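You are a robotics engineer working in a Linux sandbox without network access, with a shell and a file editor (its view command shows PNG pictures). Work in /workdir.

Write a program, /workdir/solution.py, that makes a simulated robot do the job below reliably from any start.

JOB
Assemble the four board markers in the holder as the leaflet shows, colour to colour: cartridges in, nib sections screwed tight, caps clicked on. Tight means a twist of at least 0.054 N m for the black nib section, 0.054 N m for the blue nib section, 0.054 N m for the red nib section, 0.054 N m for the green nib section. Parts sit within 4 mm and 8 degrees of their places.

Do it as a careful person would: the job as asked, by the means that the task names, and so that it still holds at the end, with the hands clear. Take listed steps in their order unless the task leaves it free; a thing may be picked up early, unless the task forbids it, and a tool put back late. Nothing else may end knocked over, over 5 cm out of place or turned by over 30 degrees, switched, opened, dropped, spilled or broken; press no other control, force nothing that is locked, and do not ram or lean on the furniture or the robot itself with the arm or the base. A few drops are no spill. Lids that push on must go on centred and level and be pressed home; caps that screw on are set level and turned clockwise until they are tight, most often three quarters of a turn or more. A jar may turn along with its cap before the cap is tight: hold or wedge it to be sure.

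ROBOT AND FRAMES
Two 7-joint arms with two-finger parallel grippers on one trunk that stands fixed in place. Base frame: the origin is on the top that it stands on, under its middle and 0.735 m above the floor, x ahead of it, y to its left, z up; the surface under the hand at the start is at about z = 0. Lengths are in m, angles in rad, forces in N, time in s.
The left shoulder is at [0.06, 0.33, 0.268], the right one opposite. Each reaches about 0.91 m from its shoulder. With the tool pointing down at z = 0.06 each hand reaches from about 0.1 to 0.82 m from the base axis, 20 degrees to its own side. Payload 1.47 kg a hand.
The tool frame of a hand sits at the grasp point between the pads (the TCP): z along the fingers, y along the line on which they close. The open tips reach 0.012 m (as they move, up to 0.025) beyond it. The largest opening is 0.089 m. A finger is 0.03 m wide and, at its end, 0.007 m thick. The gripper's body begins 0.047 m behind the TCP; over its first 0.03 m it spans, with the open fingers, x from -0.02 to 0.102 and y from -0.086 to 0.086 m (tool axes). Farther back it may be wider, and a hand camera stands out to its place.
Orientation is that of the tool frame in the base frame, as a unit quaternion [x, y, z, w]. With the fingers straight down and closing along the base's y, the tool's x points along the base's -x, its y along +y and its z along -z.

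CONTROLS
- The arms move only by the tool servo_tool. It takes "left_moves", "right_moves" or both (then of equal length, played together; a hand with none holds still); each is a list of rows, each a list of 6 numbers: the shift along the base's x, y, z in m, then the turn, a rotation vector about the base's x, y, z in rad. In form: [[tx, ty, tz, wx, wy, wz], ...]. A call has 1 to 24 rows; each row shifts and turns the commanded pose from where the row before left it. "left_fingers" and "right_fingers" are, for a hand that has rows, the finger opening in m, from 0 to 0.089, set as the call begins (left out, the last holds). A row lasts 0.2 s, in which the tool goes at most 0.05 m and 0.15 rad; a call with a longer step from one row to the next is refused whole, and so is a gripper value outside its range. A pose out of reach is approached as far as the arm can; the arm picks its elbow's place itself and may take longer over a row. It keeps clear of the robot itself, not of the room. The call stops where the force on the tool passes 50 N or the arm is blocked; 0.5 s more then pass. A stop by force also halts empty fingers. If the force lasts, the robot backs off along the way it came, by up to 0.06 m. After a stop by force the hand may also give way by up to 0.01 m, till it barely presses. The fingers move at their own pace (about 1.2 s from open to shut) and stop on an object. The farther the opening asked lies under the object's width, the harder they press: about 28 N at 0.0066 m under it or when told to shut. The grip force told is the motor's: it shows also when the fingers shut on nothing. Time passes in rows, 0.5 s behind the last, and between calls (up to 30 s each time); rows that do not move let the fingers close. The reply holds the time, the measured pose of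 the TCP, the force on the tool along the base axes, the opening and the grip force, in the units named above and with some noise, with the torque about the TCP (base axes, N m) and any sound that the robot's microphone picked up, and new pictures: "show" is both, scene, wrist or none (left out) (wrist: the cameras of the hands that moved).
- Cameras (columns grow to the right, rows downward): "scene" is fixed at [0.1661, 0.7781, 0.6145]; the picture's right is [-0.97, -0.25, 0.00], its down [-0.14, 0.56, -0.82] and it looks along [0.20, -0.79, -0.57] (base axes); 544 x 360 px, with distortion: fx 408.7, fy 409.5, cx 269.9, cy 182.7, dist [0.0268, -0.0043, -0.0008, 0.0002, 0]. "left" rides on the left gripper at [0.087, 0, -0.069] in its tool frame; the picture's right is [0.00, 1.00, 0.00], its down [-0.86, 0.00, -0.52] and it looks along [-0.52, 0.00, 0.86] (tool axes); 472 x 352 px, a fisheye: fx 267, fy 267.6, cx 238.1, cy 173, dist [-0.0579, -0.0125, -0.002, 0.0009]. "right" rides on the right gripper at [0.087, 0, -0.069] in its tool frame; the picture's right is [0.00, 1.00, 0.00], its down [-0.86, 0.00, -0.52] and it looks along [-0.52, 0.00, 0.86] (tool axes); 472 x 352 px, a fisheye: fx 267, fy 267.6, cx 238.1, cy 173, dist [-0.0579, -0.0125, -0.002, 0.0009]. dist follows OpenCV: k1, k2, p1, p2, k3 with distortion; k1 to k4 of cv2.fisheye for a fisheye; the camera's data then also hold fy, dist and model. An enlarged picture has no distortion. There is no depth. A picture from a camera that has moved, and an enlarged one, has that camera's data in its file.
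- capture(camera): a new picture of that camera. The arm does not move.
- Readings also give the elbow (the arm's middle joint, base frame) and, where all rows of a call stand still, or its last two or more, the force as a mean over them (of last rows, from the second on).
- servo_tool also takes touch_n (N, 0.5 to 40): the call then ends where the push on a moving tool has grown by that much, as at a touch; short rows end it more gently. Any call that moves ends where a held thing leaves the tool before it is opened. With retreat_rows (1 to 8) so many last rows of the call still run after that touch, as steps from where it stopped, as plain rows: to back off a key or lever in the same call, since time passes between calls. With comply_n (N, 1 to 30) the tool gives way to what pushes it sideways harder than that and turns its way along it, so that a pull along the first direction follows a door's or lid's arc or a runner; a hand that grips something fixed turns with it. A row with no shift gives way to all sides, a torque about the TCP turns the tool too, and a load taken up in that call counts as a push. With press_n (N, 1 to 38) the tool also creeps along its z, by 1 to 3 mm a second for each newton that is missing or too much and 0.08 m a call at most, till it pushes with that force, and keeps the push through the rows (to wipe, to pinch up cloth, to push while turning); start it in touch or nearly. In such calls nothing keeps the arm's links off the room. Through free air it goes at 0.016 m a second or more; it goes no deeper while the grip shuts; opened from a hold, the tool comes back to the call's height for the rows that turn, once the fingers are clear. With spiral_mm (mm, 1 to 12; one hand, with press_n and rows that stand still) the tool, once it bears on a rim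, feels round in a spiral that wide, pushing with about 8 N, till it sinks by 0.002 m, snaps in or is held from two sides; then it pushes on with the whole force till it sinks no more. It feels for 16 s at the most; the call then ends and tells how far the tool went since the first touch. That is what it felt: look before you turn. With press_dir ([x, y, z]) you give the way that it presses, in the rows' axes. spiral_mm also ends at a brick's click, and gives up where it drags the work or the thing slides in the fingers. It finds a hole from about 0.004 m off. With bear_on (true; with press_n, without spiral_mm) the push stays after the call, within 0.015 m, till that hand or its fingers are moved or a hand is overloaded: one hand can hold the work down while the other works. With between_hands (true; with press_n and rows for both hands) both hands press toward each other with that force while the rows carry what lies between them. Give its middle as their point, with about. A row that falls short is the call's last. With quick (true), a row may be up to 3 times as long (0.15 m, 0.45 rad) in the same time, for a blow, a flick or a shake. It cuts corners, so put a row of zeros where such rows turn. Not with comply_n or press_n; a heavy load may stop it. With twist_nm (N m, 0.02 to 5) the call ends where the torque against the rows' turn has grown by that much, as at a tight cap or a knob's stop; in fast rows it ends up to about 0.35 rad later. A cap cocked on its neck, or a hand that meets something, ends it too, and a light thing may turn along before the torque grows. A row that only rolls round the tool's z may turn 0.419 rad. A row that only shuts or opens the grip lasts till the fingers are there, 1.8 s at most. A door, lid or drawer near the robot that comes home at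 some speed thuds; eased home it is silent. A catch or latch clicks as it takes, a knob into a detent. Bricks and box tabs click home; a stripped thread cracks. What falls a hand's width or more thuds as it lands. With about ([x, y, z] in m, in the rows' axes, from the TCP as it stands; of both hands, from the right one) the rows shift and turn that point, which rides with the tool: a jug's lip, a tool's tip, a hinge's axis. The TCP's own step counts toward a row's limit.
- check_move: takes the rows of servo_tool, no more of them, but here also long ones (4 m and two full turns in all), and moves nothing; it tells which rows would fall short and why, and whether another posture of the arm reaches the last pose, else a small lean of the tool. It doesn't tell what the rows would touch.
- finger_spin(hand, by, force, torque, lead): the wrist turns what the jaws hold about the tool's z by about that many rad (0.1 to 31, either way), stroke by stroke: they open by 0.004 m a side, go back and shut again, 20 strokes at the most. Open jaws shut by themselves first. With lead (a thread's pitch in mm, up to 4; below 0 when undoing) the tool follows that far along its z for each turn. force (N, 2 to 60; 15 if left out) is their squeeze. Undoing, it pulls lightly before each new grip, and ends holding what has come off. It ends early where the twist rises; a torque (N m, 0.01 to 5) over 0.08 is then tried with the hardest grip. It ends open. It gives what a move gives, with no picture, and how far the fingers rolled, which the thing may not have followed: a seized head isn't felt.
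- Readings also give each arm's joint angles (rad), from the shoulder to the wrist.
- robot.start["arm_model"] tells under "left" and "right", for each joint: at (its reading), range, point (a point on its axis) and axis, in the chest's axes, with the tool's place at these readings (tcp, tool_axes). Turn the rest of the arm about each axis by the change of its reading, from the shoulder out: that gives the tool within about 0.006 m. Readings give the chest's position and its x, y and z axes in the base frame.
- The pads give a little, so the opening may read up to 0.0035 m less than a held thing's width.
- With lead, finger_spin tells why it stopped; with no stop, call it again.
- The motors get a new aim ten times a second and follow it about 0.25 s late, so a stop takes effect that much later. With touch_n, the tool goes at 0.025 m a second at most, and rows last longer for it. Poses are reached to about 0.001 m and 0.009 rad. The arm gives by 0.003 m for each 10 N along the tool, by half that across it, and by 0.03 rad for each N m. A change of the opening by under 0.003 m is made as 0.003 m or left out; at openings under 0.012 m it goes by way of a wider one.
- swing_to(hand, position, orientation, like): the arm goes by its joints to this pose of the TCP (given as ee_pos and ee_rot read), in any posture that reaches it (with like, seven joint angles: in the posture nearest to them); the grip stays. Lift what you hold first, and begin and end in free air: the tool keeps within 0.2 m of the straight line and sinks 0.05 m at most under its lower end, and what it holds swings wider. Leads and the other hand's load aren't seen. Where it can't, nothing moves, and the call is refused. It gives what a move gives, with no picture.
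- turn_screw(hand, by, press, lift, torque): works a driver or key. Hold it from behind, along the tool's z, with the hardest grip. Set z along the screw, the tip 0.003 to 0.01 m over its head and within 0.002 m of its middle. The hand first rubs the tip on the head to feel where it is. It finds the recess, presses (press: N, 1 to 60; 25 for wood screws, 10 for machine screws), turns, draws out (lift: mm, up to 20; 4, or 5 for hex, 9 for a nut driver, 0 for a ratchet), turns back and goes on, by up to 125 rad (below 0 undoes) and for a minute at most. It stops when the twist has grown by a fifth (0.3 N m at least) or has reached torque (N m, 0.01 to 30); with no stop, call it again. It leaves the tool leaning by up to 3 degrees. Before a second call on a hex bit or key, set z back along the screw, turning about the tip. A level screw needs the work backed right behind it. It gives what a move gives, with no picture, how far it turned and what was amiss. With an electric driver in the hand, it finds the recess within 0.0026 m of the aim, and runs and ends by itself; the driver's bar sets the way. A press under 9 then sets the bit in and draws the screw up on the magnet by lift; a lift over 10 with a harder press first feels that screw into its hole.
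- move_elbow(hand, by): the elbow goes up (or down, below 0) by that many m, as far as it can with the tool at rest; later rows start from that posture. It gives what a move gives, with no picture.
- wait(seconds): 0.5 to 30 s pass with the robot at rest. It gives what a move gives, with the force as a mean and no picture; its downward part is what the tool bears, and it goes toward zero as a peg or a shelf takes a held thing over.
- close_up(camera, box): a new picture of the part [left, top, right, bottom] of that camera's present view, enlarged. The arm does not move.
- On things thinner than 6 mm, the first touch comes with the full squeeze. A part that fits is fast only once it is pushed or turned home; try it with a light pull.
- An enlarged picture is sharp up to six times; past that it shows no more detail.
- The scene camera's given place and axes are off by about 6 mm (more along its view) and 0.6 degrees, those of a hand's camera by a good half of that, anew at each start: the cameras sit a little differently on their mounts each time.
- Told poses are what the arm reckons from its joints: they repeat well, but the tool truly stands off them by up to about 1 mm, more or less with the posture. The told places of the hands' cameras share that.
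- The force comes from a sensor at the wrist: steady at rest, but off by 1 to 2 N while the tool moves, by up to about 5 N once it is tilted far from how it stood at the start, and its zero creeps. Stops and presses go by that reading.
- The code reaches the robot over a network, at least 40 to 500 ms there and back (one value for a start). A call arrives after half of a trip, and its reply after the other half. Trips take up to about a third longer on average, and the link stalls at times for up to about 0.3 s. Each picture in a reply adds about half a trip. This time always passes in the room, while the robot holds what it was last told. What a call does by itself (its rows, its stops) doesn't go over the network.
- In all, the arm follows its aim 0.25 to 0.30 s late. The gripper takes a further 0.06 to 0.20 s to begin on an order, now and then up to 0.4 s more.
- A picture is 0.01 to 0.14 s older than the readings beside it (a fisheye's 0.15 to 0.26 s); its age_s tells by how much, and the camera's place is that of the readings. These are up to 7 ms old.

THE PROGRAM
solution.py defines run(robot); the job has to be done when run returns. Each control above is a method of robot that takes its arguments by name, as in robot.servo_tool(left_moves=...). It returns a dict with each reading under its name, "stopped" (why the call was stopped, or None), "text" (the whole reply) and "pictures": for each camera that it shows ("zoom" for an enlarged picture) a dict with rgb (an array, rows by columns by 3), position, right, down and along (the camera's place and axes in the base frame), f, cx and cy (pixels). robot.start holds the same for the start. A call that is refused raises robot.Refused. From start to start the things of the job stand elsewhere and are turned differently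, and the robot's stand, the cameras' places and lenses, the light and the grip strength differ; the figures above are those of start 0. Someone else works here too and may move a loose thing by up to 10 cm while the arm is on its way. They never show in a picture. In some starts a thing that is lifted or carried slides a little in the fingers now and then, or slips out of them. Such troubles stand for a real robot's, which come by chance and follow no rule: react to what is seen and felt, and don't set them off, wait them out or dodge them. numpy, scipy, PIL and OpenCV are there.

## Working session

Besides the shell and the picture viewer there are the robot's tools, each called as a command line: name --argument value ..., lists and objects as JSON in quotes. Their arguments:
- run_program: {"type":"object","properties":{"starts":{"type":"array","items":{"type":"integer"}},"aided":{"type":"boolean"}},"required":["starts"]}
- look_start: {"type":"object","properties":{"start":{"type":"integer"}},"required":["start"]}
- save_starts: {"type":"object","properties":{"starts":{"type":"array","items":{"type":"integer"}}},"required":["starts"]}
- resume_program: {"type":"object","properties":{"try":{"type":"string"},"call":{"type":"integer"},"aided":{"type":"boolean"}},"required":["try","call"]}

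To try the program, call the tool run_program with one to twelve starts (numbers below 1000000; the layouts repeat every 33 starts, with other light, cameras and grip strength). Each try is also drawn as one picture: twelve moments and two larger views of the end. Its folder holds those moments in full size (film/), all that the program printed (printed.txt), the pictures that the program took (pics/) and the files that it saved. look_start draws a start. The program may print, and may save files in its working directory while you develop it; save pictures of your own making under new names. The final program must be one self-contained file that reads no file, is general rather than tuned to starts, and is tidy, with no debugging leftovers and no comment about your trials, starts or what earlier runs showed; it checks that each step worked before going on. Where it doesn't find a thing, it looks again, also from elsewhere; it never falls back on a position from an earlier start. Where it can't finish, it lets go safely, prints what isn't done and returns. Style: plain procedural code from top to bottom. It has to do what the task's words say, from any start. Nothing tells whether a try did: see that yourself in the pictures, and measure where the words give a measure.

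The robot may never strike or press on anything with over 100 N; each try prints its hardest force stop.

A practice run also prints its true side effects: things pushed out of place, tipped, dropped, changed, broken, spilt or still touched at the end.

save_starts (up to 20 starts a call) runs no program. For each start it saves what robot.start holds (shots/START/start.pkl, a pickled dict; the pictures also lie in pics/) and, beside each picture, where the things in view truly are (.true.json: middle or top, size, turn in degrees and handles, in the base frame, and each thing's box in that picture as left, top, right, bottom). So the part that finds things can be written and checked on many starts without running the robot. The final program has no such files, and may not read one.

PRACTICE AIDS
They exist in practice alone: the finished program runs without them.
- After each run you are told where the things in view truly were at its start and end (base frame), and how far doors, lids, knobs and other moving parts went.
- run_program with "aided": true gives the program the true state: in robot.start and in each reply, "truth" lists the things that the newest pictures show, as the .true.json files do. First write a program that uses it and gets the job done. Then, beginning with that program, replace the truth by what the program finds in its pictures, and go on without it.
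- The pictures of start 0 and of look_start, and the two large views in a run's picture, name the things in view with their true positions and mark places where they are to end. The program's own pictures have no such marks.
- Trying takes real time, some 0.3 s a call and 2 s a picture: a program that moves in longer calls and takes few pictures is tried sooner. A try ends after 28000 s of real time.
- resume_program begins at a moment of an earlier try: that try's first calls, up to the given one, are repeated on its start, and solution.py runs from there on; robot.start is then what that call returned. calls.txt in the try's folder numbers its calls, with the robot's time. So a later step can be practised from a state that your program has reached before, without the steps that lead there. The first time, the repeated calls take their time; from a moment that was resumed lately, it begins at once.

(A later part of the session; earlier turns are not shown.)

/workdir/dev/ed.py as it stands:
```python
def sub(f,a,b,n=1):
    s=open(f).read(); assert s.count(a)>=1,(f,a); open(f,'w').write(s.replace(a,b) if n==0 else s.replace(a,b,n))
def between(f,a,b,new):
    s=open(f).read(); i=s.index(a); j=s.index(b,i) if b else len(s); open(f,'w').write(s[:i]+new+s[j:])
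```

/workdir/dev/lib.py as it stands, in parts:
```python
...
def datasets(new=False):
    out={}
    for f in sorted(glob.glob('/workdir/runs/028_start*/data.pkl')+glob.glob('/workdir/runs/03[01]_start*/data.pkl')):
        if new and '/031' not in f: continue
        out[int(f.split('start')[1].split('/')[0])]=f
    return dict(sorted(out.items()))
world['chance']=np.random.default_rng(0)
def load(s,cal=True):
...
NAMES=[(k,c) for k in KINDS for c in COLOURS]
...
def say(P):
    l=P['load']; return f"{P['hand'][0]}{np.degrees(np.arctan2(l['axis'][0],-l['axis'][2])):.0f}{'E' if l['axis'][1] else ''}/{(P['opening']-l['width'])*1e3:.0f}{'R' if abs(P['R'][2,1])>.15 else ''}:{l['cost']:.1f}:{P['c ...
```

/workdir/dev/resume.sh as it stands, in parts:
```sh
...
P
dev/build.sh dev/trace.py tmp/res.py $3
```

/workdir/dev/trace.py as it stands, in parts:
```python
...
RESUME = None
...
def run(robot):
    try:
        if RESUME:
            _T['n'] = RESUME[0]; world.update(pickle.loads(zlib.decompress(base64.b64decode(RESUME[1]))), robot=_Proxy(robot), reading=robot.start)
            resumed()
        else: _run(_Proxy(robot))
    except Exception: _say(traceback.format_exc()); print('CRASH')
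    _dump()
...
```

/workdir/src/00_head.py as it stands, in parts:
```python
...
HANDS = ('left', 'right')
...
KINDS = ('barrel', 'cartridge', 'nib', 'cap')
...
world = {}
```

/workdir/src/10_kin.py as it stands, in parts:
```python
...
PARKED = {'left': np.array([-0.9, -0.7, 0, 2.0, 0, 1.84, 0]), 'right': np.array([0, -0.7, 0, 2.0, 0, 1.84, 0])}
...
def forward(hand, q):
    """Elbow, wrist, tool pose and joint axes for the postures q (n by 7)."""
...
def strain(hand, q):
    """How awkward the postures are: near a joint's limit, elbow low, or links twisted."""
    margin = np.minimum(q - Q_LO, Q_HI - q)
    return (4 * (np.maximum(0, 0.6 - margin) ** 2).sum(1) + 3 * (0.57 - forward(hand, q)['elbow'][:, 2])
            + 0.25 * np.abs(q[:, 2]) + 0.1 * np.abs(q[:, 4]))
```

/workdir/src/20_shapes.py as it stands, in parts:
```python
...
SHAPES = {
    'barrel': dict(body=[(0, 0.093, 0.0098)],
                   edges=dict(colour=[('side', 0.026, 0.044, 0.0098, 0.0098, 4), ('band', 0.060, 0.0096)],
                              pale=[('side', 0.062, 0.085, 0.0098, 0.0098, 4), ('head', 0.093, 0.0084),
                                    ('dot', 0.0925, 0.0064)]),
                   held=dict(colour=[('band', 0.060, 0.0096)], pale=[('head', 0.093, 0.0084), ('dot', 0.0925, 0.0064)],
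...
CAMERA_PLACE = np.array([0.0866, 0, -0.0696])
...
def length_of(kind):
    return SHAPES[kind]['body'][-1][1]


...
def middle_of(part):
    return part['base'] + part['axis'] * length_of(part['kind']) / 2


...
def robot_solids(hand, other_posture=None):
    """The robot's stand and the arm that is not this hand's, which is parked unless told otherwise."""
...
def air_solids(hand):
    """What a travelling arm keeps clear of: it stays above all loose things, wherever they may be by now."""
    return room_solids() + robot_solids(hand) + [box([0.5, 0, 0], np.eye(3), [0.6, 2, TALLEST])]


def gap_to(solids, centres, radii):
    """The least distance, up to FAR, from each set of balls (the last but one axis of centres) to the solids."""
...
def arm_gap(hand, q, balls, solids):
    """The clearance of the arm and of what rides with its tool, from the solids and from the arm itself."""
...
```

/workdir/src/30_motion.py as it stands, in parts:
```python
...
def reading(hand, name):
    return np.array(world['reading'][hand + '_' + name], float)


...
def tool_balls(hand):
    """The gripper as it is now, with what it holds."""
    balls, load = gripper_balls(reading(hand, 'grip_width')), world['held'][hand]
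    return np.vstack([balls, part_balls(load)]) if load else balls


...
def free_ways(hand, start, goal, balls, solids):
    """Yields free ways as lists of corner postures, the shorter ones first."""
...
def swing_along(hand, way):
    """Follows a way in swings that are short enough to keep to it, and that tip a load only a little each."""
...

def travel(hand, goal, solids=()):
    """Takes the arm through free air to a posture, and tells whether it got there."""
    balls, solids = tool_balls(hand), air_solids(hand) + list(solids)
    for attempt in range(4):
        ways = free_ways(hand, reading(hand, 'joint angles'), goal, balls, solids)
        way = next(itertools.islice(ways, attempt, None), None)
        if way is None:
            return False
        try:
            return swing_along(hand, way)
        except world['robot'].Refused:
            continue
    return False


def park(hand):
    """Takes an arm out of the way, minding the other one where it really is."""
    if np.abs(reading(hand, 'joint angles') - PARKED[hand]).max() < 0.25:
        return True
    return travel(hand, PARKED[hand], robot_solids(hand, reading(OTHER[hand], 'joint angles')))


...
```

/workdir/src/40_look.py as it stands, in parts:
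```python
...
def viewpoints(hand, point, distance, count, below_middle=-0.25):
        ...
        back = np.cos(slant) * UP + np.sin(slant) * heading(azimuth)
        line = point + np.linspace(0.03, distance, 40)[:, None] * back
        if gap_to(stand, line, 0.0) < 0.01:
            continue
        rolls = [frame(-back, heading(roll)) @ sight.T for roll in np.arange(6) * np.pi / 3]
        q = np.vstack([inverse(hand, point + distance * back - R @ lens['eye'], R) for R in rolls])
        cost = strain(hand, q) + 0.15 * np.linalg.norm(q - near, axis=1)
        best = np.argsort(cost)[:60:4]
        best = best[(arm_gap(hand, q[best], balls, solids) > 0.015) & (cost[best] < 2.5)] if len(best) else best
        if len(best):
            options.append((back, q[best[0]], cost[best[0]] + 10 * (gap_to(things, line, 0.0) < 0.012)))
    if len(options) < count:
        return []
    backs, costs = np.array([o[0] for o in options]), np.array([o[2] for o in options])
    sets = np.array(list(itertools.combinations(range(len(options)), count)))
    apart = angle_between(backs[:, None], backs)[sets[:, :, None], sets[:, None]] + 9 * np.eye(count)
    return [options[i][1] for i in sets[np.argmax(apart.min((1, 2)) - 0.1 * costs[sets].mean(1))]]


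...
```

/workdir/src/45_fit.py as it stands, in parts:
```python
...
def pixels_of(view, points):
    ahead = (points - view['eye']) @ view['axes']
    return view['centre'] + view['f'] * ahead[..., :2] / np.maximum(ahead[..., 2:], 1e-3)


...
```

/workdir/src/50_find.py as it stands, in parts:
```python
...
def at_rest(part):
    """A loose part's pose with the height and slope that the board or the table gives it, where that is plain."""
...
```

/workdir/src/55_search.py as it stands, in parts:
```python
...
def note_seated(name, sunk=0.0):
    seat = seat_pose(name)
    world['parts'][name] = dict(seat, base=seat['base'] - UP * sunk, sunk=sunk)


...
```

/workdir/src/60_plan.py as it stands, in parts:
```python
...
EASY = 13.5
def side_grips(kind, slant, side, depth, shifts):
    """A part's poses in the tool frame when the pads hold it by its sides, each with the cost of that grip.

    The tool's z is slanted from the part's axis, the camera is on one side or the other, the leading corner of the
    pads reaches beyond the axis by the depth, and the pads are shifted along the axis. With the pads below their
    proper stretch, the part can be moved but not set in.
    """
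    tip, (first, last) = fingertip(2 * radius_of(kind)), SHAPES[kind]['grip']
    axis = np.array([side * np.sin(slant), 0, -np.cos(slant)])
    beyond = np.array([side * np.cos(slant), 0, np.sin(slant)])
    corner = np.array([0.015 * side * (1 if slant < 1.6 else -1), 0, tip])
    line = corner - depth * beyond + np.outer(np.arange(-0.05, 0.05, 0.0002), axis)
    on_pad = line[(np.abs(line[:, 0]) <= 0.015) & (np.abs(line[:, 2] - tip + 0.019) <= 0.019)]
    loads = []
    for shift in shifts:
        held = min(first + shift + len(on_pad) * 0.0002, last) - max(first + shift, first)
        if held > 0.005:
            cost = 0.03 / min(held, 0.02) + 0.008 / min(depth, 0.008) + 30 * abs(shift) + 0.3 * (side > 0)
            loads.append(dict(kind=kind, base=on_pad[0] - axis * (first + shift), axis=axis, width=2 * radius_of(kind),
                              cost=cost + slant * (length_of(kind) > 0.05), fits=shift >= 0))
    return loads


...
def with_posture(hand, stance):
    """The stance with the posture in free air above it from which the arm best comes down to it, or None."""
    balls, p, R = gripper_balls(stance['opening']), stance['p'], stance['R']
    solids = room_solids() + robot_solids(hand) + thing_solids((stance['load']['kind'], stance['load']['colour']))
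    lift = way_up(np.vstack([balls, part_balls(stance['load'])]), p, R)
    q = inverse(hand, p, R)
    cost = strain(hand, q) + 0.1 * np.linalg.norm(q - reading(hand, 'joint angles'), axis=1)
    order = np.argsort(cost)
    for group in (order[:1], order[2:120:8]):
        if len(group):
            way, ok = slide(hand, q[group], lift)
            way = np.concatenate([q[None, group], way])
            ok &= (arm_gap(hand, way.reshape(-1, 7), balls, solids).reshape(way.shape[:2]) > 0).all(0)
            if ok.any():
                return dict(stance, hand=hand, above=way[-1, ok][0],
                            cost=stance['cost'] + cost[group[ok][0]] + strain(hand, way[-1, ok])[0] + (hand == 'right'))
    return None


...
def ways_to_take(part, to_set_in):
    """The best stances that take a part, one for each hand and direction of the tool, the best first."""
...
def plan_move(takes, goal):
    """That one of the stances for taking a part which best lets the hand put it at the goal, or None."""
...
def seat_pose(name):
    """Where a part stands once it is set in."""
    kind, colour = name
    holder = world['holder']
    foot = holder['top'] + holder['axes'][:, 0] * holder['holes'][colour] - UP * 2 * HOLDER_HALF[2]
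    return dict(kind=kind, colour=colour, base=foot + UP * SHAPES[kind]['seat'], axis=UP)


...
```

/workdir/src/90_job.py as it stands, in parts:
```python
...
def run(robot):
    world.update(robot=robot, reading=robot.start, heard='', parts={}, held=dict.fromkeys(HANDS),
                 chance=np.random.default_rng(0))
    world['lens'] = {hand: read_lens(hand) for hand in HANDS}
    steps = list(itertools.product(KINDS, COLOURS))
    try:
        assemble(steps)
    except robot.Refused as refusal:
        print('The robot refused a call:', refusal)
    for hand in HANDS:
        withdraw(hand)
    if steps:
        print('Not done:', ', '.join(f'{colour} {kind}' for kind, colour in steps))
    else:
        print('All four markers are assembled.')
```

```bash
cd /workdir; grep -E "TAKE|left the tool|thud|STANDS NOT|LOWER_IN" runs/035*/trace.txt | sed 's/runs.035_start//; s/.trace.txt//' | cut -c1-150; grep -h " see " runs/035*/trace.txt | awk '{print $3}' | sort -n | head -12 | tr '\n' ' '; sed -n '/== cap blue/,/== cap red/p' runs/035_start4/trace.txt; awk '$1>=1229 && $1<=1262' runs/035_start4/log.txt | cut -c1-200 | sed 's/ q\[[^]]*\]//'
```

```text
1:1108  TAKE gone
15:941  TAKE blocked
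16:840  LOWER_IN FAILED (-1.3 2.3 6.1)
16:877  LOWER_IN FAILED (0.0 -0.3 27.3)
16:915  LOWER_IN FAILED (0.5 -0.6 27.6)
16:1015  LOWER_IN FAILED (0.2 -0.6 23.0)
16:1054  LOWER_IN FAILED (0.3 -0.6 25.9)
16:1093  LOWER_IN FAILED (-0.0 0.3 2.9)
3:951   ! servo  heard: thud
4:1278  TAKE blocked
7:1096     ! swing stopped (left hand): the held thing left the tool; the commanded pose is now the measured one heard: thud | stopped (left hand): th
9:1343  TAKE blocked
9:1384  TAKE blocked
9:1425  TAKE blocked
9:1466  TAKE blocked
9:1506  TAKE blocked
9:1547  TAKE blocked
9:1588  TAKE blocked
9:1628  TAKE blocked
0.38 0.41 0.43 0.44 0.44 0.44 0.46 0.46 0.47 0.47 0.47 0.47 1203 == cap blue
1203  take left b60 open+16 roll-0.0 grip2.8 cost10.5
1209   see 0.88 moved (-0.0 -0.2 -0.0) err(-0.9 0.3 -0.6) tilt90
1229  in hand 0.57/0.17 FIT (-5.0 0.4 -0.1) turn -0.121 true-nom(tool)(-0.2 0.2 -0.5) tilt1
1229  target 0.38 err(0.9 0.8 0.8) tilt0 (1.7 -0.2 0.0)
1232  lower_in (-0.3 0.1 -4.2)
1248   top 0.85 (1.4 -0.8 -1.4) [-0.009 -0.012] err(-0.5 -0.0 -1.0) tilt0 rolls [-1.8  2.3] left 
1251     ! servo stopped in row 7 (left hand): the force on the tool changed by as much as was asked; the commanded pose now li heard: snap
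1266   top 0.85 (1.4 -0.9 -1.4) [-0.008 -0.01 ] err(-0.5 -0.1 -0.9) tilt0 rolls [-1.8  2.3] left 
1267  click done
1267 == cap red
1230 1957.7 servo_tool left 2x(-0.6 -1.2 -6.5)[ 0.04 -0.12 -0.  ] {} -> (388.7 132.3 172.8) F[-0.6, -0.9, 1.2] T0.17 w0.0211  
1231 1958.7 servo_tool left 1x(-0.2 0.7 -0.2)[-0.    0.01  0.01] {} -> (387.9 133.2 172.6) F[-0.7, -0.9, 1.1] T0.16 w0.0211  
1232 1963.5 servo_tool left 22x(0.0 0.0 -43.0)[0. 0. 0.] {'touch_n': 2} -> (388.4 133.1 134.6) F[-1.0, -1.3, 2.8] T0.21 w0.0211 stopped in row 21 (left h
1233 1964.8 servo_tool left 1x(0.0 0.0 0.0)[0. 0. 0.] {'left_fingers': 0.0376} -> (388.4 133.2 134.6) F[-0.7, -1.1, 1.6] T0.2 w0.0375  
1234 1966.3 servo_tool left 4x(0.1 -0.4 68.0)[0. 0. 0.] {} -> (388.7 133.5 201.8) F[-0.7, -0.9, 1.1] T0.17 w0.0375  
1235 1967.8 servo_tool left 1x(0.0 0.0 0.0)[0. 0. 0.] {'left_fingers': 0.028} -> (388.5 133.4 201.9) F[-0.7, -1.1, 1.2] T0.19 w0.0276  
1236 1968.8 swing_to left {} -> (410.5 123.3 246.0) F[-0.8, -1.0, 1.3] T0.16 w0.0276  
1237 1969.9 swing_to left {} -> (451.3 121.9 278.7) F[-0.8, -0.6, 1.5] T0.14 w0.0276  
1238 1972.2 swing_to left {} -> (498.1 -33.0 242.2) F[-0.9, -0.8, 1.5] T0.18 w0.0276  
1239 1974.3 swing_to left {} -> (406.2 138.9 223.9) F[-0.3, -0.8, 1.1] T0.03 w0.0276  
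1240 1975.4 servo_tool left 2x(0.0 -0.9 -6.0)[0. 0. 0.] {'touch_n': 5} -> (406.4 137.1 217.6) F[-0.4, -0.8, 1.7] T0.03 w0.0276  
1241 1976.6 servo_tool left 3x(-0.2 0.9 0.3)[ 0.    0.   -0.85] {} -> (405.9 137.6 218.5) F[-1.0, -1.0, 1.4] T0.02 w0.0276  
1242 1977.5 servo_tool left 1x(0.3 0.4 -0.6)[-0.  0. -0.] {} -> (406.0 137.6 217.5) F[-0.7, -0.9, 1.5] T0.02 w0.0276  
1243 1978.8 wait right {'seconds': 0.6} -> (296.9 -330.0 445.6) F[0.5, -0.1, -1.7] T0.01 w0.04  
1245 1980.9 servo_tool left 6x(0.1 0.4 0.3)[0.  0.  2.2] {} -> (405.8 139.3 217.4) F[-0.6, -0.9, 1.4] T0.02 w0.0276  
1246 1981.8 servo_tool left 1x(0.4 -1.3 0.5)[0. 0. 0.] {} -> (406.1 137.7 218.1) F[-0.6, -1.0, 1.4] T0.02 w0.0276  
1247 1983.1 wait right {'seconds': 0.6} -> (296.9 -330.0 445.6) F[0.7, 0.4, -1.7] T0.0 w0.04  
1249 1985.1 servo_tool left 1x(0.0 0.0 0.0)[0. 0. 0.] {'left_fingers': 0.0} -> (405.9 137.7 218.2) F[-0.5, -1.1, 1.3] T0.02 w0.0  
1250 1986.2 servo_tool left 2x(1.4 -0.9 -28.7)[0. 0. 0.] {} -> (407.7 136.4 189.8) F[-0.6, -0.7, 1.6] T0.03 w0.0  
1251 1988.5 servo_tool left 7x(-0.4 0.4 -12.3)[0. 0. 0.] {'touch_n': 2} -> (407.4 136.5 180.7) F[-0.4, -0.9, 2.1] T0.03 w0.0 stopped in row 7 (left hand): 
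1252 1990.0 servo_tool left 4x(-0.1 0.3 0.0)[0. 0. 0.] {'press_n': 1.0} -> (406.8 137.6 181.4) F[-0.5, -1.2, 1.3] T0.03 w0.0  
1253 1991.5 servo_tool left 4x(0.5 -0.8 0.0)[0. 0. 0.] {'press_n': 1} -> (407.4 136.7 182.4) F[-0.8, -1.1, 1.3] T0.02 w0.0  
1254 1992.4 servo_tool left 1x(0.0 0.0 20.0)[0. 0. 0.] {} -> (407.2 137.0 201.4) F[-0.8, -0.6, 0.9] T0.03 w0.0  
1255 1994.0 servo_tool left 1x(0.0 0.0 0.0)[0. 0. 0.] {'left_fingers': 0.028} -> (407.3 136.8 202.3) F[-0.5, -0.9, 1.3] T0.03 w0.0279  
1256 1995.5 servo_tool left 4x(-1.1 1.2 15.6)[0. 0. 0.] {'touch_n': 5} -> (406.1 137.9 217.1) F[-0.6, -0.9, 1.1] T0.02 w0.0279  
1257 1997.7 servo_tool left 6x(0.1 0.1 0.8)[ 0.    0.   -2.19] {} -> (406.7 138.3 218.1) F[-0.7, -1.0, 1.3] T0.03 w0.0279  
1258 1998.5 servo_tool left 1x(-0.5 -0.3 -0.2)[ 0.  0. -0.] {} -> (406.0 137.4 218.1) F[-0.6, -1.2, 1.5] T0.03 w0.0279  
1259 1999.8 wait right {'seconds': 0.6} -> (296.9 -330.0 445.6) F[0.1, 0.3, -1.7] T0.0 w0.04  
1261 2002.0 servo_tool left 6x(0.1 0.4 -0.2)[0.  0.  2.2] {} -> (406.3 138.2 217.7) F[-0.8, -1.0, 1.4] T0.02 w0.0279  
1262 2002.9 servo_tool left 1x(-0.1 -0.2 0.2)[ 0.    0.   -0.01] {} -> (406.4 137.8 218.7) F[-0.8, -0.9, 1.0] T0.03 w0.0279  
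```

```bash
cd /workdir; grep -h "snap" runs/035*/log.txt | sed 's/ q\[[^]]*\]//; s/servo_tool //; s/stopped in row.*asked;/STOP/; s/the commanded pose now.*\[/[/' | awk '{$2="";print}' | sed 's/\[[-0. ]*\] {/{/' | cut -c1-150 | sort -t'{' -k2,2 | awk 'NR%3==0 || /touch/' ; echo; grep -A8 -m1 "press_n': 8\|snap" runs/035_start5/log.txt | head -0; n=$(grep -n -m1 snap runs/035_start5/log.txt | cut -d: -f1); sed -n "$((n-3)),$((n+4))p" runs/035_start5/log.txt | sed 's/ q\[[^]]*\]//' | cut -c1-170
```

```text
1343  left 4x(-0.8 1.5 0.0){'press_n': 16.0} -> (322.7 -42.6 179.3) F[-0.1, -1.0, 15.1] T-0.02 w0.0 ['heard: snap']
1283  left 4x(-1.7 -1.1 0.0){'press_n': 16.0} -> (346.7 368.8 178.6) F[-0.1, 0.6, 16.2] T-0.02 w0.0 ['heard: snap']
1108  left 4x(-1.1 -0.9 0.0){'press_n': 16.0} -> (355.5 471.4 178.7) F[-0.1, -0.1, 15.2] T-0.01 w0.0 ['heard: snap']
1384  left 4x(-0.8 1.5 0.0){'press_n': 16.0} -> (368.6 -2.4 178.9) F[-0.9, 0.9, 15.2] T-0.03 w0.0 ['heard: snap']
1181  left 4x(-1.7 0.5 0.0){'press_n': 16.0} -> (369.8 148.2 179.0) F[-1.1, 1.0, 16.0] T-0.03 w0.0 ['heard: snap']
1403  left 4x(-1.3 1.0 0.0){'press_n': 16.0} -> (370.4 47.2 179.0) F[-2.6, -0.5, 16.1] T-0.02 w0.0 ['heard: snap']
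1437  left 4x(-1.3 1.1 0.0){'press_n': 16.0} -> (383.1 41.2 179.8) F[-0.8, -0.2, 14.9] T0.03 w0.0 ['heard: snap']
1187  left 4x(-1.0 0.8 0.0){'press_n': 16.0} -> (406.5 186.2 178.8) F[-1.1, -1.1, 16.2] T0.03 w0.0 ['heard: snap']
1202  left 4x(-1.8 1.1 0.0){'press_n': 16.0} -> (421.2 -27.9 179.2) F[0.1, -1.0, 15.0] T-0.05 w0.0 ['heard: snap']
1220  left 4x(0.3 0.5 0.0){'press_n': 7.8999999999999995} -> (355.5 156.5 179.6) F[0.7, -1.0, 6.6] T0.05 w0.0 ['heard: snap']
1366  left 4x(-0.5 0.3 0.0){'press_n': 8.25} -> (382.5 92.9 179.8) F[-0.5, -0.2, 8.5] T0.02 w0.0 ['heard: snap']
1320  left 4x(-0.3 0.1 0.0){'press_n': 8.3} -> (403.1 447.8 179.0) F[-0.6, -0.7, 6.8] T0.01 w0.0 ['heard: snap']
1251  left 7x(-0.4 0.4 -12.3){'touch_n': 2} -> (407.4 136.5 180.7) F[-0.4, -0.9, 2.1] T0.03 w0.0 STOP ['heard: snap']

1085 1991.6 servo_tool left 2x(1.1 1.0 -28.6)[0.01 0.   0.  ] {} -> (264.3 507.0 190.1) F[-0.6, 0.0, -0.2] T0.02 w0.0  
1086 1992.7 servo_tool left 1x(0.0 -0.8 -0.8)[0. 0. 0.] {} -> (264.7 506.0 188.8) F[-0.6, -0.1, -0.6] T0.02 w0.0  
1087 1994.8 servo_tool left 6x(-0.4 0.2 -11.5)[0. 0. 0.] {'touch_n': 2} -> (264.4 506.1 180.5) F[-0.6, 0.0, 0.3] T0.01 w0.0 stopped in row 6 (left hand): the force on the
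1088 1996.5 servo_tool left 4x(-0.1 0.1 0.0)[0. 0. 0.] {'press_n': 8.15} -> (265.2 506.9 178.9) F[-0.7, -0.5, 6.8] T0.02 w0.0  ['heard: snap']
1089 1998.3 servo_tool left 4x(-0.9 -0.7 0.0)[0. 0. 0.] {'press_n': 16.0} -> (266.0 507.2 178.9) F[-0.6, -1.2, 16.6] T0.03 w0.0  
1090 2000.0 servo_tool left 4x(-1.7 -1.0 0.0)[0. 0. 0.] {'press_n': 16} -> (264.5 506.1 178.7) F[-0.7, -0.4, 16.4] T0.03 w0.0  
1091 2001.7 servo_tool left 4x(-0.2 0.1 0.0)[0. 0. 0.] {'press_n': 8.7} -> (263.3 505.4 178.9) F[-0.5, -0.1, 8.3] T0.01 w0.0  
1092 2003.4 servo_tool left 4x(1.0 0.8 0.0)[0. 0. 0.] {'press_n': 1.0} -> (262.5 505.2 179.3) F[-0.6, 0.1, 2.1] T0.01 w0.0  
```

```bash
cd /workdir; awk '$1>=1095 && $1<=1135' runs/035_start1/trace.txt; grep "confirm black cap" runs/035_start1/trace.txt;  awk '$1>=1075 && $1<=1147' runs/035_start7/trace.txt | cut -c1-170; awk '$1>=1090 && $1<=1096' runs/035_start7/log.txt | cut -c1-170
```

```text
1100   see 0.63 moved (-0.5 -0.1 -0.0) err(-0.3 -0.1 -0.6) tilt90
1108  TAKE gone
1109  LOOK_FOR cap black
1129   confirm black cap True 0.77->0.82 (244.2 48.2 20.0) err(0.2 0.2 1.0) tilt90
1129  take left b-90 open+16 roll0.0 grip2.5 cost9.2
206  confirm black cap True 0.58->0.68 (309.2 12.9 19.6) err(0.2 -0.1 0.6) tilt90
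1129   confirm black cap True 0.77->0.82 (244.2 48.2 20.0) err(0.2 0.2 1.0) tilt90
1077   top 0.71 (0.9 -0.4 -6.0) [-0.005 -0.008] err(-0.6 -0.0 0.8) tilt0 rolls [-1.2  2.9] left rel 0
1078  screw done
1078 == cap black
1078  take left b-75 open+16 roll-0.0 grip2.5 cost9.8
1085   see 0.73 moved (-0.9 0.4 0.0) err(0.2 -0.3 -0.1) tilt108
1096     ! swing stopped (left hand): the held thing left the tool; the commanded pose is now the measured one heard: thud | stopped (left hand): the held thing left the 
1096  TRAVEL FAILED
1097  LOOK_FOR cap black
1121   confirm black cap True 0.80->0.84 (282.0 308.6 20.2) err(-0.0 -0.4 1.2) tilt90
1121  take left b75 open+16 roll-0.0 grip2.8 cost11.0
1127   see 0.69 moved (-0.4 1.3 -0.0) err(-0.4 0.9 -0.6) tilt90
1147  in hand 0.57/0.42 nom (-1.4 0.2 0.1) turn -0.015 true-nom(tool)(0.3 0.1 -1.7) tilt1
1147  target 0.44 err(-2.0 -4.0 2.3) tilt0 (-0.3 -4.6 0.0)
1090 1667.9 servo_tool left 9x(-0.1 -0.5 -25.1)[ 0.  0. -0.] {'touch_n': 3} -> (176.2 71.8 33.9) F[-0.4, 0.0, -0.4] T0.0 w0.0376 q[1.52, -0.13, -0.16, 2.87, -1.0, 0.59, 2
1091 1669.3 servo_tool left 1x(0.0 0.0 0.0)[0. 0. 0.] {'left_fingers': 0.0} -> (176.2 71.8 33.9) F[0.0, 0.0, -0.6] T0.01 w0.0216 q[1.52, -0.13, -0.16, 2.87, -1.0, 0.59, 2
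1092 1670.6 servo_tool left 4x(0.0 -0.1 25.0)[0. 0. 0.] {} -> (176.6 72.6 58.6) F[0.0, -0.4, -0.8] T0.04 w0.0216 q[1.59, -0.25, -0.22, 2.88, -0.91, 0.68, 2.26]  
1093 1672.8 servo_tool left 8x(0.1 -0.9 148.9)[0. 0. 0.] {} -> (176.3 72.1 206.9) F[-0.1, 0.1, -0.7] T0.0 w0.0216 q[1.66, -0.67, -0.14, 2.72, -0.6, 1.21, 1.91]  
1094 1674.2 swing_to left {} -> (217.8 123.7 213.8) F[-0.4, -0.1, -0.2] T0.0 w0.0212 q[1.28, -0.61, -0.13, 2.61, -0.32, 1.33, 1.61]  
1095 1675.3 swing_to left {} -> (238.6 157.3 232.6) F[-0.1, 0.0, -0.4] T0.02 w0.0212 q[0.95, -0.55, -0.17, 2.49, -0.05, 1.46, 1.33]  
1096 1676.6 swing_to left {} -> (268.1 177.9 227.9) F[-0.2, 0.1, -0.3] T0.02 w0.0 q[0.62, -0.38, -0.18, 2.4, 0.18, 1.53, 1.1] stopped (left hand): the held thing left the
```

```bash
cd /workdir; awk '$1>=925' runs/035_start3/trace.txt | cut -c1-120 | uniq -c -f1 | head -30; awk '$1>=936' runs/035_start3/log.txt | cut -c1-150 | head -20; cat tmp/p1.py
```

```text
      4 939   REFUSED swing_to it found no way there; nothing moved
      1 948  TRAVEL FAILED
      1 948  LAY_DOWN
      1 948 FAILED nib green
      1 948 LAY_DOWN
      1 951   ! servo  heard: thud
      1 952   ! servo  left hand out of reach, approached as far as the arm can: row 4 (row 4: the arm would meet the other arm;
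      1 953   ! servo  left hand out of reach, approached as far as the arm can: row 1 (row 1: the arm would meet the other arm;
      1 957 real 1189 sim 1539.4
936 1509.6 swing_to left {} -> (292.9 -13.5 241.9) F[1.5, -0.3, 0.1] T0.13 w0.0192 q[0.94, 0.02, 0.46, 2.15, -0.82, 1.47, 0.46]  
937 1511.0 swing_to left {} -> (293.5 -37.2 247.6) F[1.4, -0.8, 0.4] T0.18 w0.0192 q[1.26, 0.09, 0.21, 2.11, -0.94, 1.53, 0.03]  
938 1512.4 swing_to left {} -> (290.6 -63.8 257.0) F[1.3, -0.7, -0.7] T0.16 w0.0192 q[1.44, 0.16, 0.1, 2.07, -1.07, 1.58, -0.39]  
940 1513.7 swing_to left {} -> (333.0 -35.2 243.5) F[1.5, -0.5, 0.2] T0.14 w0.0192 q[1.52, 0.1, -0.15, 2.12, -0.99, 1.42, -0.44]  
941 1514.8 swing_to left {} -> (305.9 -57.0 247.0) F[1.7, -1.3, 0.0] T0.19 w0.0192 q[1.56, 0.12, -0.1, 2.1, -1.0, 1.46, -0.46]  
943 1516.5 swing_to left {} -> (343.9 -40.9 313.9) F[0.7, -1.4, -0.4] T0.22 w0.0192 q[1.54, 0.09, -0.1, 2.09, -1.2, 1.62, -0.9]  
944 1517.5 swing_to left {} -> (296.0 -42.0 294.3) F[0.9, -1.1, -0.3] T0.2 w0.0192 q[1.59, 0.08, -0.04, 2.14, -1.14, 1.66, -0.83]  
946 1518.8 swing_to left {} -> (283.1 -44.3 372.1) F[0.9, -1.3, -0.9] T0.22 w0.0192 q[1.61, 0.03, 0.01, 2.09, -1.25, 1.83, -0.91]  
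947 1519.9 swing_to left {} -> (300.2 -47.8 323.1) F[1.1, -1.2, -0.4] T0.24 w0.0192 q[1.57, 0.17, -0.0, 2.04, -1.2, 1.82, -0.89]  
949 1525.9 servo_tool left 24x(0.0 0.0 -119.3)[0. 0. 0.] {'touch_n': 3} -> (300.2 -47.7 202.8) F[1.1, -2.0, -0.7] T0.34 w0.0192 q[1.61, 0.39, -0.06, 2
950 1529.1 servo_tool left 24x(0.0 0.0 -119.3)[0. 0. 0.] {'touch_n': 3} -> (301.0 -47.1 150.6) F[0.9, -1.5, 0.7] T0.26 w0.0192 q[1.63, 0.52, -0.09, 2.
951 1530.4 servo_tool left 1x(0.0 0.0 0.0)[0. 0. 0.] {'left_fingers': 0.0296} -> (301.0 -47.1 150.5) F[0.8, -1.5, -0.1] T0.24 w0.0296 q[1.63, 0.52, -0
952 1531.9 servo_tool left 7x(1.8 -3.9 130.3)[0. 0. 0.] {} -> (301.4 -49.6 218.5) F[1.5, -1.4, -0.8] T0.26 w0.0296 q[1.63, 0.36, -0.08, 2.08, -1.15, 1
953 1532.8 servo_tool left 4x(0.8 -1.8 61.9)[0. 0. 0.] {} -> (301.5 -49.6 218.1) F[1.6, -1.1, -0.9] T0.23 w0.0296 q[1.63, 0.36, -0.08, 2.08, -1.15, 1.
954 1534.7 swing_to left {} -> (428.8 238.9 290.9) F[2.2, -0.3, -1.2] T0.29 w0.0296 q[0.86, 0.01, -0.13, 2.05, -0.77, 1.74, -0.46]  
955 1536.6 swing_to left {} -> (343.6 452.2 360.4) F[1.6, 0.5, -1.4] T0.13 w0.0296 q[-0.06, -0.35, -0.03, 2.03, -0.38, 1.79, -0.23]  
956 1538.5 swing_to left {} -> (207.4 515.3 445.4) F[1.4, 1.0, -0.4] T0.03 w0.0296 q[-0.92, -0.7, 0.01, 2.0, 0.01, 1.84, -0.01]  
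957 1539.4 servo_tool right 1x(0.0 0.0 1.0)[0. 0. 0.] {} -> (297.2 -329.7 446.2) F[-0.8, 0.0, 0.1] T-0.01 w0.04 q[0.0, -0.7, 0.0, 2.0, 0.0, 1.84, 0.0]
exec(open('/workdir/dev/lib.py').read())
def setup(s):
    h,b,L,parts=pickle.load(open(f'/workdir/tmp/found{s}.pkl','rb'))
    world.update(holder=h,board=b,leaflet=L,parts=parts,held=dict(left=None,right=None),reading={'left_joint angles':[0,-.5,0,1.8,0,1.5,0],'right_joint angles':PARKED['right']})
    for n,p in parts.items():
        if abs(p['axis'][2])<.7:
            ends=np.array([p['base'],p['base']+p['axis']*.038]); on=(np.abs((ends-b[0])@b[1])[:,:2]<BOARD_HALF[:2]).all(1)
            if on[0]!=on[1]: continue
            dip=SHAPES[n[0]]['dip']; a=unit(p['axis']*[1,1,0])*np.cos(dip)-UP*np.sin(dip)
            p['axis']=a; p['base']=p['base']*[1,1,0]+UP*(on[0]*BOARD_TOP+radius_of(n[0])*np.cos(dip))
        else: p['axis']=UP*np.sign(p['axis'][2])
def say(P):
    l=P['load']; return f"{P['hand'][0]}{np.degrees(np.arctan2(l['axis'][0],-l['axis'][2])):.0f}{'E' if l['axis'][1] else ''}/{(P['opening']-l['width'])*1e3:.0f}{'R' if abs(P['R'][2,1])>.15 else ''}:{l['cost']:.1f}:{P['cost']:.0f}"
if __name__=='__main__':
  for s in map(int,sys.argv[1:]):
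    setup(s); t0=time.time(); line=''
    for n in NAMES:
        part=world['parts'].get(n)
        if n[0] in KINDS[2:]:
            P=plan_move(ways_to_take(part,True),seat_pose(n))
            if P: line+=' '+say(P)
            else:
                T=ways_to_take(part,False); line+=f' [{n[1]}-{n[0]} {say(T[0]) if T else "NONE"}]'
        world['parts'][n]=seat_pose(n)
    print(s,f'{time.time()-t0:.0f}s',line,flush=True)
```

```bash
cd /workdir; python3 - <<'E'
exec(open('dev/ed.py').read())
f='src/20_shapes.py'
open(f,'a').write('''

def crowding(hand, q, balls):
    """A cost for postures that come near the robot itself, which keeps wide margins of its own."""
    wider = [(*solid[:3], solid[3] + 0.03, solid[4]) for solid in robot_solids(hand)]
    return 30 * np.maximum(0, 0.02 - arm_gap(hand, q, balls, wider))


def barred(hand, q):
    """Which of the postures are much like one that the arm has failed to get to or to come down from."""
    def landmarks(postures):
        f = forward(hand, postures)
        return np.stack([f['elbow'], f['wrist'], f['p'], f['p'] + f['R'] @ CAMERA_PLACE], 1)

    apart = np.linalg.norm(landmarks(q)[:, None] - landmarks(np.reshape(world['barred'][hand], (-1, 7))), axis=3)
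    return (apart.max(2) < 0.06).any(1)
''')
f='src/30_motion.py'
between(f,'def travel(','def park(','''def travel(hand, goal, solids=()):
    """Takes the arm through free air to a posture, and tells whether it got there. One that it can't get to is barred."""
    balls, solids = tool_balls(hand), air_solids(hand) + list(solids)
    for attempt in range(3):
        ways = free_ways(hand, reading(hand, 'joint angles'), goal, balls, solids)
        way = next(itertools.islice(ways, attempt, None), None)
        if way is None:
            break
        try:
            return swing_along(hand, way)
        except world['robot'].Refused:
            continue
    world['barred'][hand].append(goal)
    return False


''')
f='src/40_look.py'
sub(f,'''        best = best[(arm_gap(hand, q[best], balls, solids) > 0.015) & (cost[best] < 2.5)] if len(best) else best
        if len(best):
            options.append((back, q[best[0]], cost[best[0]] + 10 * (gap_to(things, line, 0.0) < 0.012)))
''','''        if len(best):
            q, cost = q[best], cost[best]
            fine = (arm_gap(hand, q, balls, solids) > 0.015) & (cost < 2.5) & ~barred(hand, q)
            cost = cost + 2 * crowding(hand, q, balls) + 10 * (gap_to(things, line, 0.0) < 0.012)
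            if fine.any():
                options.append((back, q[fine][cost[fine].argmin()], cost[fine].min()))
''')
f='src/60_plan.py'
sub(f,"+ 0.3 * (side > 0)","+ 2 * (side > 0 and length_of(kind) < 0.05)")
sub(f,'''            if ok.any():
                return dict(stance, hand=hand, above=way[-1, ok][0],
                            cost=stance['cost'] + cost[group[ok][0]] + strain(hand, way[-1, ok])[0] + (hand == 'right'))
''','''            ok &= ~barred(hand, way[-1])
            if ok.any():
                ends = way[[0, -1], ok.argmax()]
                extra = strain(hand, ends)[1] + crowding(hand, ends, balls).max() + (hand == 'right')
                return dict(stance, hand=hand, above=ends[1], cost=stance['cost'] + cost[group[ok.argmax()]] + extra)
''')
sub('src/90_job.py',"held=dict.fromkeys(HANDS),\n                 chance","held=dict.fromkeys(HANDS),\n                 barred={hand: [] for hand in HANDS}, chance")
sub('dev/lib.py',"world['chance']=np.random.default_rng(0)","world['chance']=np.random.default_rng(0); world['barred']={h:[] for h in HANDS}")
sub('dev/trace.py',"_T['n'] = RESUME[0]; world.update(","_T['n'] = RESUME[0]; world['barred'] = {h: [] for h in HANDS}; world.update(")
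E
cat > tmp/p1.py <<'E'
exec(open('/workdir/dev/lib.py').read())
def setup(s):
    f=glob.glob(f'/workdir/runs/*_start{s}/states.pkl'); f=[x for x in sorted(f) if min(pickle.load(open(x,'rb')) or [999])<400]
    if f: S=pickle.load(open(f[-1],'rb')); world.update(pickle.loads(S[min(S)]))
    else:
        h,b,L,parts=pickle.load(open(f'/workdir/tmp/found{s}.pkl','rb')); world.update(holder=h,board=b,leaflet=L,parts=parts)
        world['parts']={n:at_rest(p) for n,p in parts.items()}
    world.update(barred={h:[] for h in HANDS},held=dict(left=None,right=None),reading={'left_joint angles':[0,-.5,0,1.8,0,1.5,0],'right_joint angles':PARKED['right']})
if __name__=='__main__':
  for s in map(int,sys.argv[1:]):
    setup(s); t0=time.time(); line=''
    for n in NAMES:
        part=world['parts'].get(n)
        if n[0] in KINDS[2:]:
            P=plan_move(ways_to_take(part,True),seat_pose(n))
            if P and P['cost']<EASY: line+=' '+say(P).split('/')[0]
            else:
                T=ways_to_take(part,False); line+=f' [{n[1]}-{n[0]} {say(P) if P else "-"} | {say(T[0]) if T else "NONE"}]'
        note_seated(n,SHAPES[n[0]]['home'])
    print(s,f'{time.time()-t0:.0f}s',line,flush=True)
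E
export OMP_NUM_THREADS=1 OPENBLAS_NUM_THREADS=1; (python3 tmp/p1.py 0 1 2 3 4 5 6 7 8 9 10 11 12 > tmp/o1 2>&1 &  python3 tmp/p1.py 13 14 15 16 17 18 19 23 24 25 26 30 31 > tmp/o2 2>&1; wait); cat tmp/o1 tmp/o2; cat tmp/p2.py
```

```text
0 24s  l-60 l-75 [red-nib l-75/16R:3.9:15.7 | l-105/16:3.6:5.7] l-60 [black-cap r-75/3R:4.0:16.9 | l105/16:4.5:6.4] l-75 l-90 [green-cap l90/16:5.1:17.6 | l90/16:5.1:7.1]
1 19s  l-45 [blue-nib l-45/3:3.3:15.3 | l-45/3:3.3:10.1] r-75 l-75 l-60 l-75 l-60 l-75
2 17s  [black-nib l-75/16:3.9:14.6 | l-90/16:2.8:4.6] l-75 l-45 l-60 l-75 l-75 [red-cap - | NONE] l-60
3 21s  l-75 l-60 r-75 l-45 l-75 l-60 l-30 [green-cap l-90/10R:3.5:13.8 | l-90/16:2.7:5.4]
4 21s  l-60 l-30 [red-nib l-75/16R:5.2:15.1 | l-105/16:2.8:4.9] l-75 [black-cap l-75/16R:3.9:13.8 | l-90/16:2.7:5.0] r-75 l-45 l-75
5 16s  l-45 l-45 l-75 l-60 l-45 l-90 l-90 l-90
6 21s  [black-nib l-75/10R:3.9:14.8 | l-135/16:2.8:4.6] l-75 [red-nib l-60/10R:4.2:15.1 | r-105/10R:3.1:7.9] l-75 l-60 [blue-cap l-75/10R:3.1:18.4 | r-120/10R:2.6:7.2] l-60 l-75
7 18s  l-75 l-75 l-45 l-45 l-75 [blue-cap - | l180E/16:3.9:7.3] l-75 l-75
8 18s  l-60 l-45 l-75 l-60 l-90 l-60 l-75 l-75
9 22s  l-45 [blue-nib l-45/10R:4.6:14.6 | l75/16:4.8:7.4] l-75 l-75 l-60 l-75 [red-cap l-75/16R:3.9:17.7 | r-90/16:2.7:6.8] l-90
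10 22s  [black-nib - | NONE] l-60 l-75 [green-nib l-60/6R:4.2:16.1 | l-60/6R:4.2:10.0] l-90 [blue-cap l-75/16:2.7:15.0 | l180E/16:4.4:9.0] l-45 l-90
11 19s  [black-nib l-75/16:3.9:16.8 | l-120/16:2.8:5.5] l-60 l-60 l-60 l-90 l-75 l-30 l-75
12 18s  [black-nib - | l-135/16:7.7:12.2] l-60 l-45 l-75 l-30 l-30 l-60 l-60
13 22s  l-60 l-60 l-75 l-75 [black-cap - | NONE] l-60 [red-cap - | l-135/16:2.5:6.2] [green-cap l-75/16R:3.9:14.6 | l180E/10:4.4:7.1]
14 22s  [black-nib r-90/16:2.8:13.9 | l-135/16:2.8:4.4] l-45 l-45 l-75 r-90 [blue-cap l-60/3R:4.2:16.2 | l180E/16:3.4:5.2] [red-cap r-90/10R:3.5:15.7 | l-120/16:2.5:6.4] l-90
15 23s  l-60 [blue-nib l-75/6R:3.9:15.8 | l-120/6:3.0:5.2] l-75 [green-nib - | r-135/6R:4.7:10.4] l-75 l-75 [red-cap l-75/6R:3.1:15.7 | l-120/16:2.5:7.0] l-75
16 20s  l-75 r-75 l-75 l-75 [black-cap l-90/10R:3.5:13.7 | l-120/10:2.5:4.6] l-60 r-75 l-90
17 17s  [black-nib - | l-105/6:4.9:7.0] [blue-nib l-45/3R:3.8:15.6 | l-105/6R:4.3:7.7] l-60 l-45 l-75 l-30 l-75 l-90
18 17s  l-30 l-75 [red-nib l-75/10R:3.9:17.6 | l-135/16:2.8:5.3] l-75 l-90 l-90 l-60 l-90
19 19s  l-60 l-60 l-75 [green-nib l-75/10R:3.9:13.9 | l-135/16:2.9:4.6] l-60 [blue-cap - | l180E/16:3.4:5.2] l-45 l-45
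23 18s  l-45 [blue-nib - | NONE] l-75 [green-nib l-75/10R:3.9:16.5 | r-90/16:3.1:6.8] l-90 l-60 l-75 l-75
24 20s  [black-nib l-75/6R:3.9:14.2 | l-105/6:3.8:5.8] [blue-nib l-75/3R:6.2:22.7 | l-120/6R:3.5:7.2] l-45 l-45 l-75 l-90 l-75 l-75
25 15s  l-45 [blue-nib l-60/10:4.2:15.6 | l-75/10:4.3:6.2] l-75 l-75 l-75 l-60 l-60 l-60
26 18s  l-75 l-60 l-75 [green-nib l-75/16R:2.9:16.9 | l-135/16:2.8:5.0] l-45 l-75 l-60 l-60
30 19s  [black-nib l-75/10R:3.9:14.0 | l-135/16:3.4:6.0] l-60 l-75 l-75 l-60 l-90 l-90 l-75
31 19s  [black-nib l-60/16R:4.2:15.3 | l-90/16:2.8:4.5] l-45 l-60 l-60 [black-cap - | l180E/16:3.9:6.0] l-75 l-75 l-75
__name__='x'; exec(open('/workdir/tmp/p1.py').read())
COL=dict(black=(0,0,0),blue=(255,80,0),red=(0,0,220),green=(0,160,0))
def topview(mark=(),k=760):
    im=np.full((int(.66*k),int(.7*k),3),255,np.uint8); y0=world['board'][0][1]+.35
    def px(p): return (int(round((y0-p[1])*k*16)),int(round((.64-p[0])*k*16)))
    def poly(c,ax,h,col):
        cv2.polylines(im,[np.array([px(c+ax@[a*h[0],b*h[1],0]) for a,b in((1,1),(1,-1),(-1,-1),(-1,1))])],True,col,1,cv2.LINE_AA,4)
    m,ax=world['board']; poly(m,ax,BOARD_HALF,(180,180,180))
    for y in (.125,-.125): poly(m+ax@[RACK_PLACE,y,0],ax,RACK_HALF,(90,90,90))
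    poly(world['holder']['top'],world['holder']['axes'],HOLDER_HALF,(0,0,0)); poly(*world['leaflet'],[.001,.213],(200,0,200))
    for c,r in ((SHOULDER['left'],.07),([0,0],.05)): cv2.circle(im,px(c),int(r*k*16),(150,150,150),1,cv2.LINE_AA,4)
    for n,p in world['parts'].items():
        if abs(p['axis'][2])>.7: cv2.circle(im,px(p['base']),int(radius_of(n[0])*k*16),COL[n[1]],-1 if p['axis'][2]>0 else 1,cv2.LINE_AA,4)
        else:
            for a,b,r in SHAPES[n[0]]['body']: poly(p['base']+p['axis']*(a+b)/2,frame(UP,p['axis']),[(b-a)/2,r],COL[n[1]])
            cv2.circle(im,px(p['base']),40,COL[n[1]],-1,cv2.LINE_AA,4)
        if n in mark: cv2.circle(im,px(middle_of(p)),int(.035*k*16),(0,200,255),1,cv2.LINE_AA,4)
    return im
if len(sys.argv)>1 and sys.argv[1]=='draw':
  ims=[]
  for a in sys.argv[2:]:
    s,*ms=a.split(','); setup(int(s)); im=topview([tuple(m.split('-')[::-1]) for m in ms]); cv2.putText(im,s,(5,25),0,.8,(0,0,0),2); ims.append(im)
  while len(ims)%3: ims.append(ims[0]*0+255)
  cv2.imwrite('/workdir/tmp/m.png',np.vstack([np.hstack(ims[i:i+3]) for i in range(0,len(ims),3)]))
```

```bash
cd /workdir; python3 - <<'E'
exec(open('dev/ed.py').read())
f='src/60_plan.py'
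sub(f,"""            cost = 0.03 / min(held, 0.02) + 0.008 / min(depth, 0.008) + 30 * abs(shift) + 2 * (side > 0 and length_of(kind) < 0.05)
""","""            cost = 0.03 / min(held, 0.02) + 0.008 / min(depth, 0.008) + 30 * abs(shift) + 0.3 * (side > 0)
""")
sub(f,"""                              cost=cost + slant * (length_of(kind) > 0.05), fits=shift >= 0))""","""                              cost=cost + (slant if length_of(kind) > 0.05 else hiding), fits=shift >= 0))""")
sub(f,"""    loads = []
    for shift in shifts:""","""    hiding = np.clip(3 * (1.57 - slant), 0, 2) * (side > 0)
    loads = []
    for shift in shifts:""")
sub(f,"""    proper stretch, the part can be moved but not set in.
""","""    proper stretch, the part can be moved but not set in. A short part that is seen end on hides what it goes onto.
""")
E
export OMP_NUM_THREADS=1; python3 tmp/p2.py draw 2,red-cap 10,black-nib,green-nib 13,black-cap 23,blue-nib 12,black-nib 14,blue-cap
```

```text
(no output)
```

View /workdir/tmp/m.png

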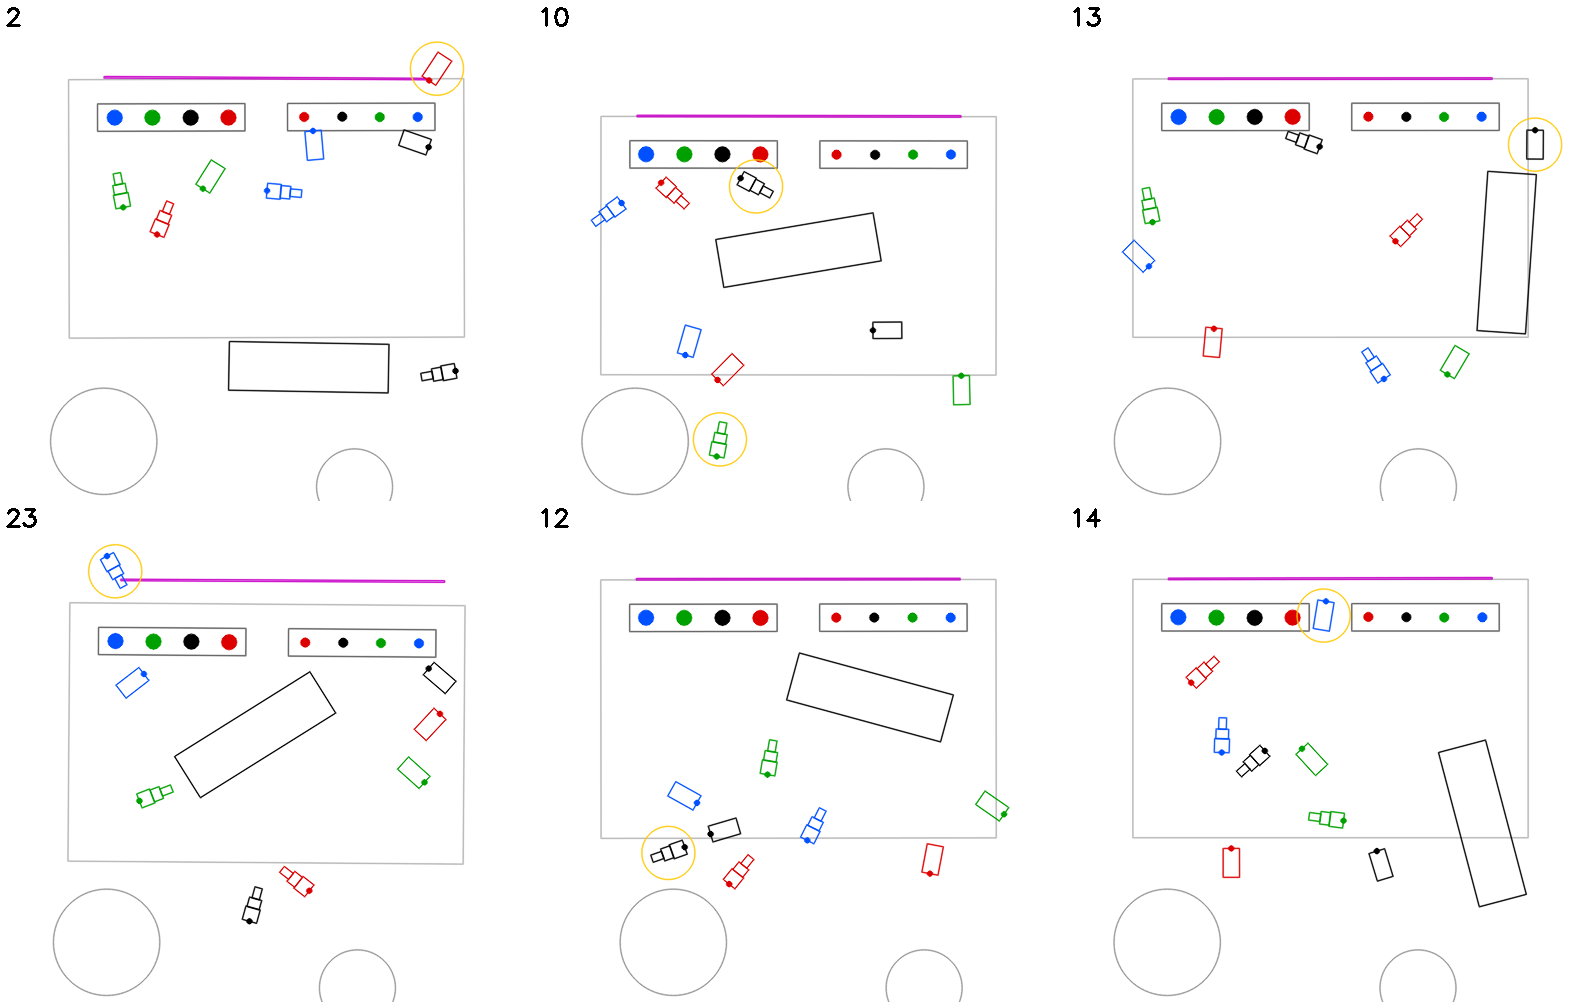

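```bash
cd /workdir; export OMP_NUM_THREADS=1; cat > tmp/v1.py <<'E'
__name__='x'; exec(open('/workdir/tmp/p1.py').read())
ims=[]
for s,n in ((2,('cap','red')),(23,('nib','blue')),(13,('cap','black'))):
    setup(s); d=pickle.load(open(datasets()[s],'rb')); m=middle_of(world['parts'][n]); row=[]
    for v in d['views']:
        u=pixels_of(v,m); h,w=v['rgb'].shape[:2]; k=v['f']/np.linalg.norm(m-v['eye'])
        if min(u[0],u[1],w-u[0],h-u[1])>.03*k:
            z=330/(.26*k); M=np.array([[z,0,165-z*u[0]],[0,z,165-z*u[1]]]); row.append(cv2.warpAffine(v['rgb'],M,(330,330),flags=cv2.INTER_CUBIC))
    row=(row+[row[0]*0]*4)[:4]; ims.append(np.hstack(row))
cv2.imwrite('tmp/m.png',np.vstack(ims)[:,:,::-1])
E
python3 tmp/v1.py
```

```text
(no output)
```

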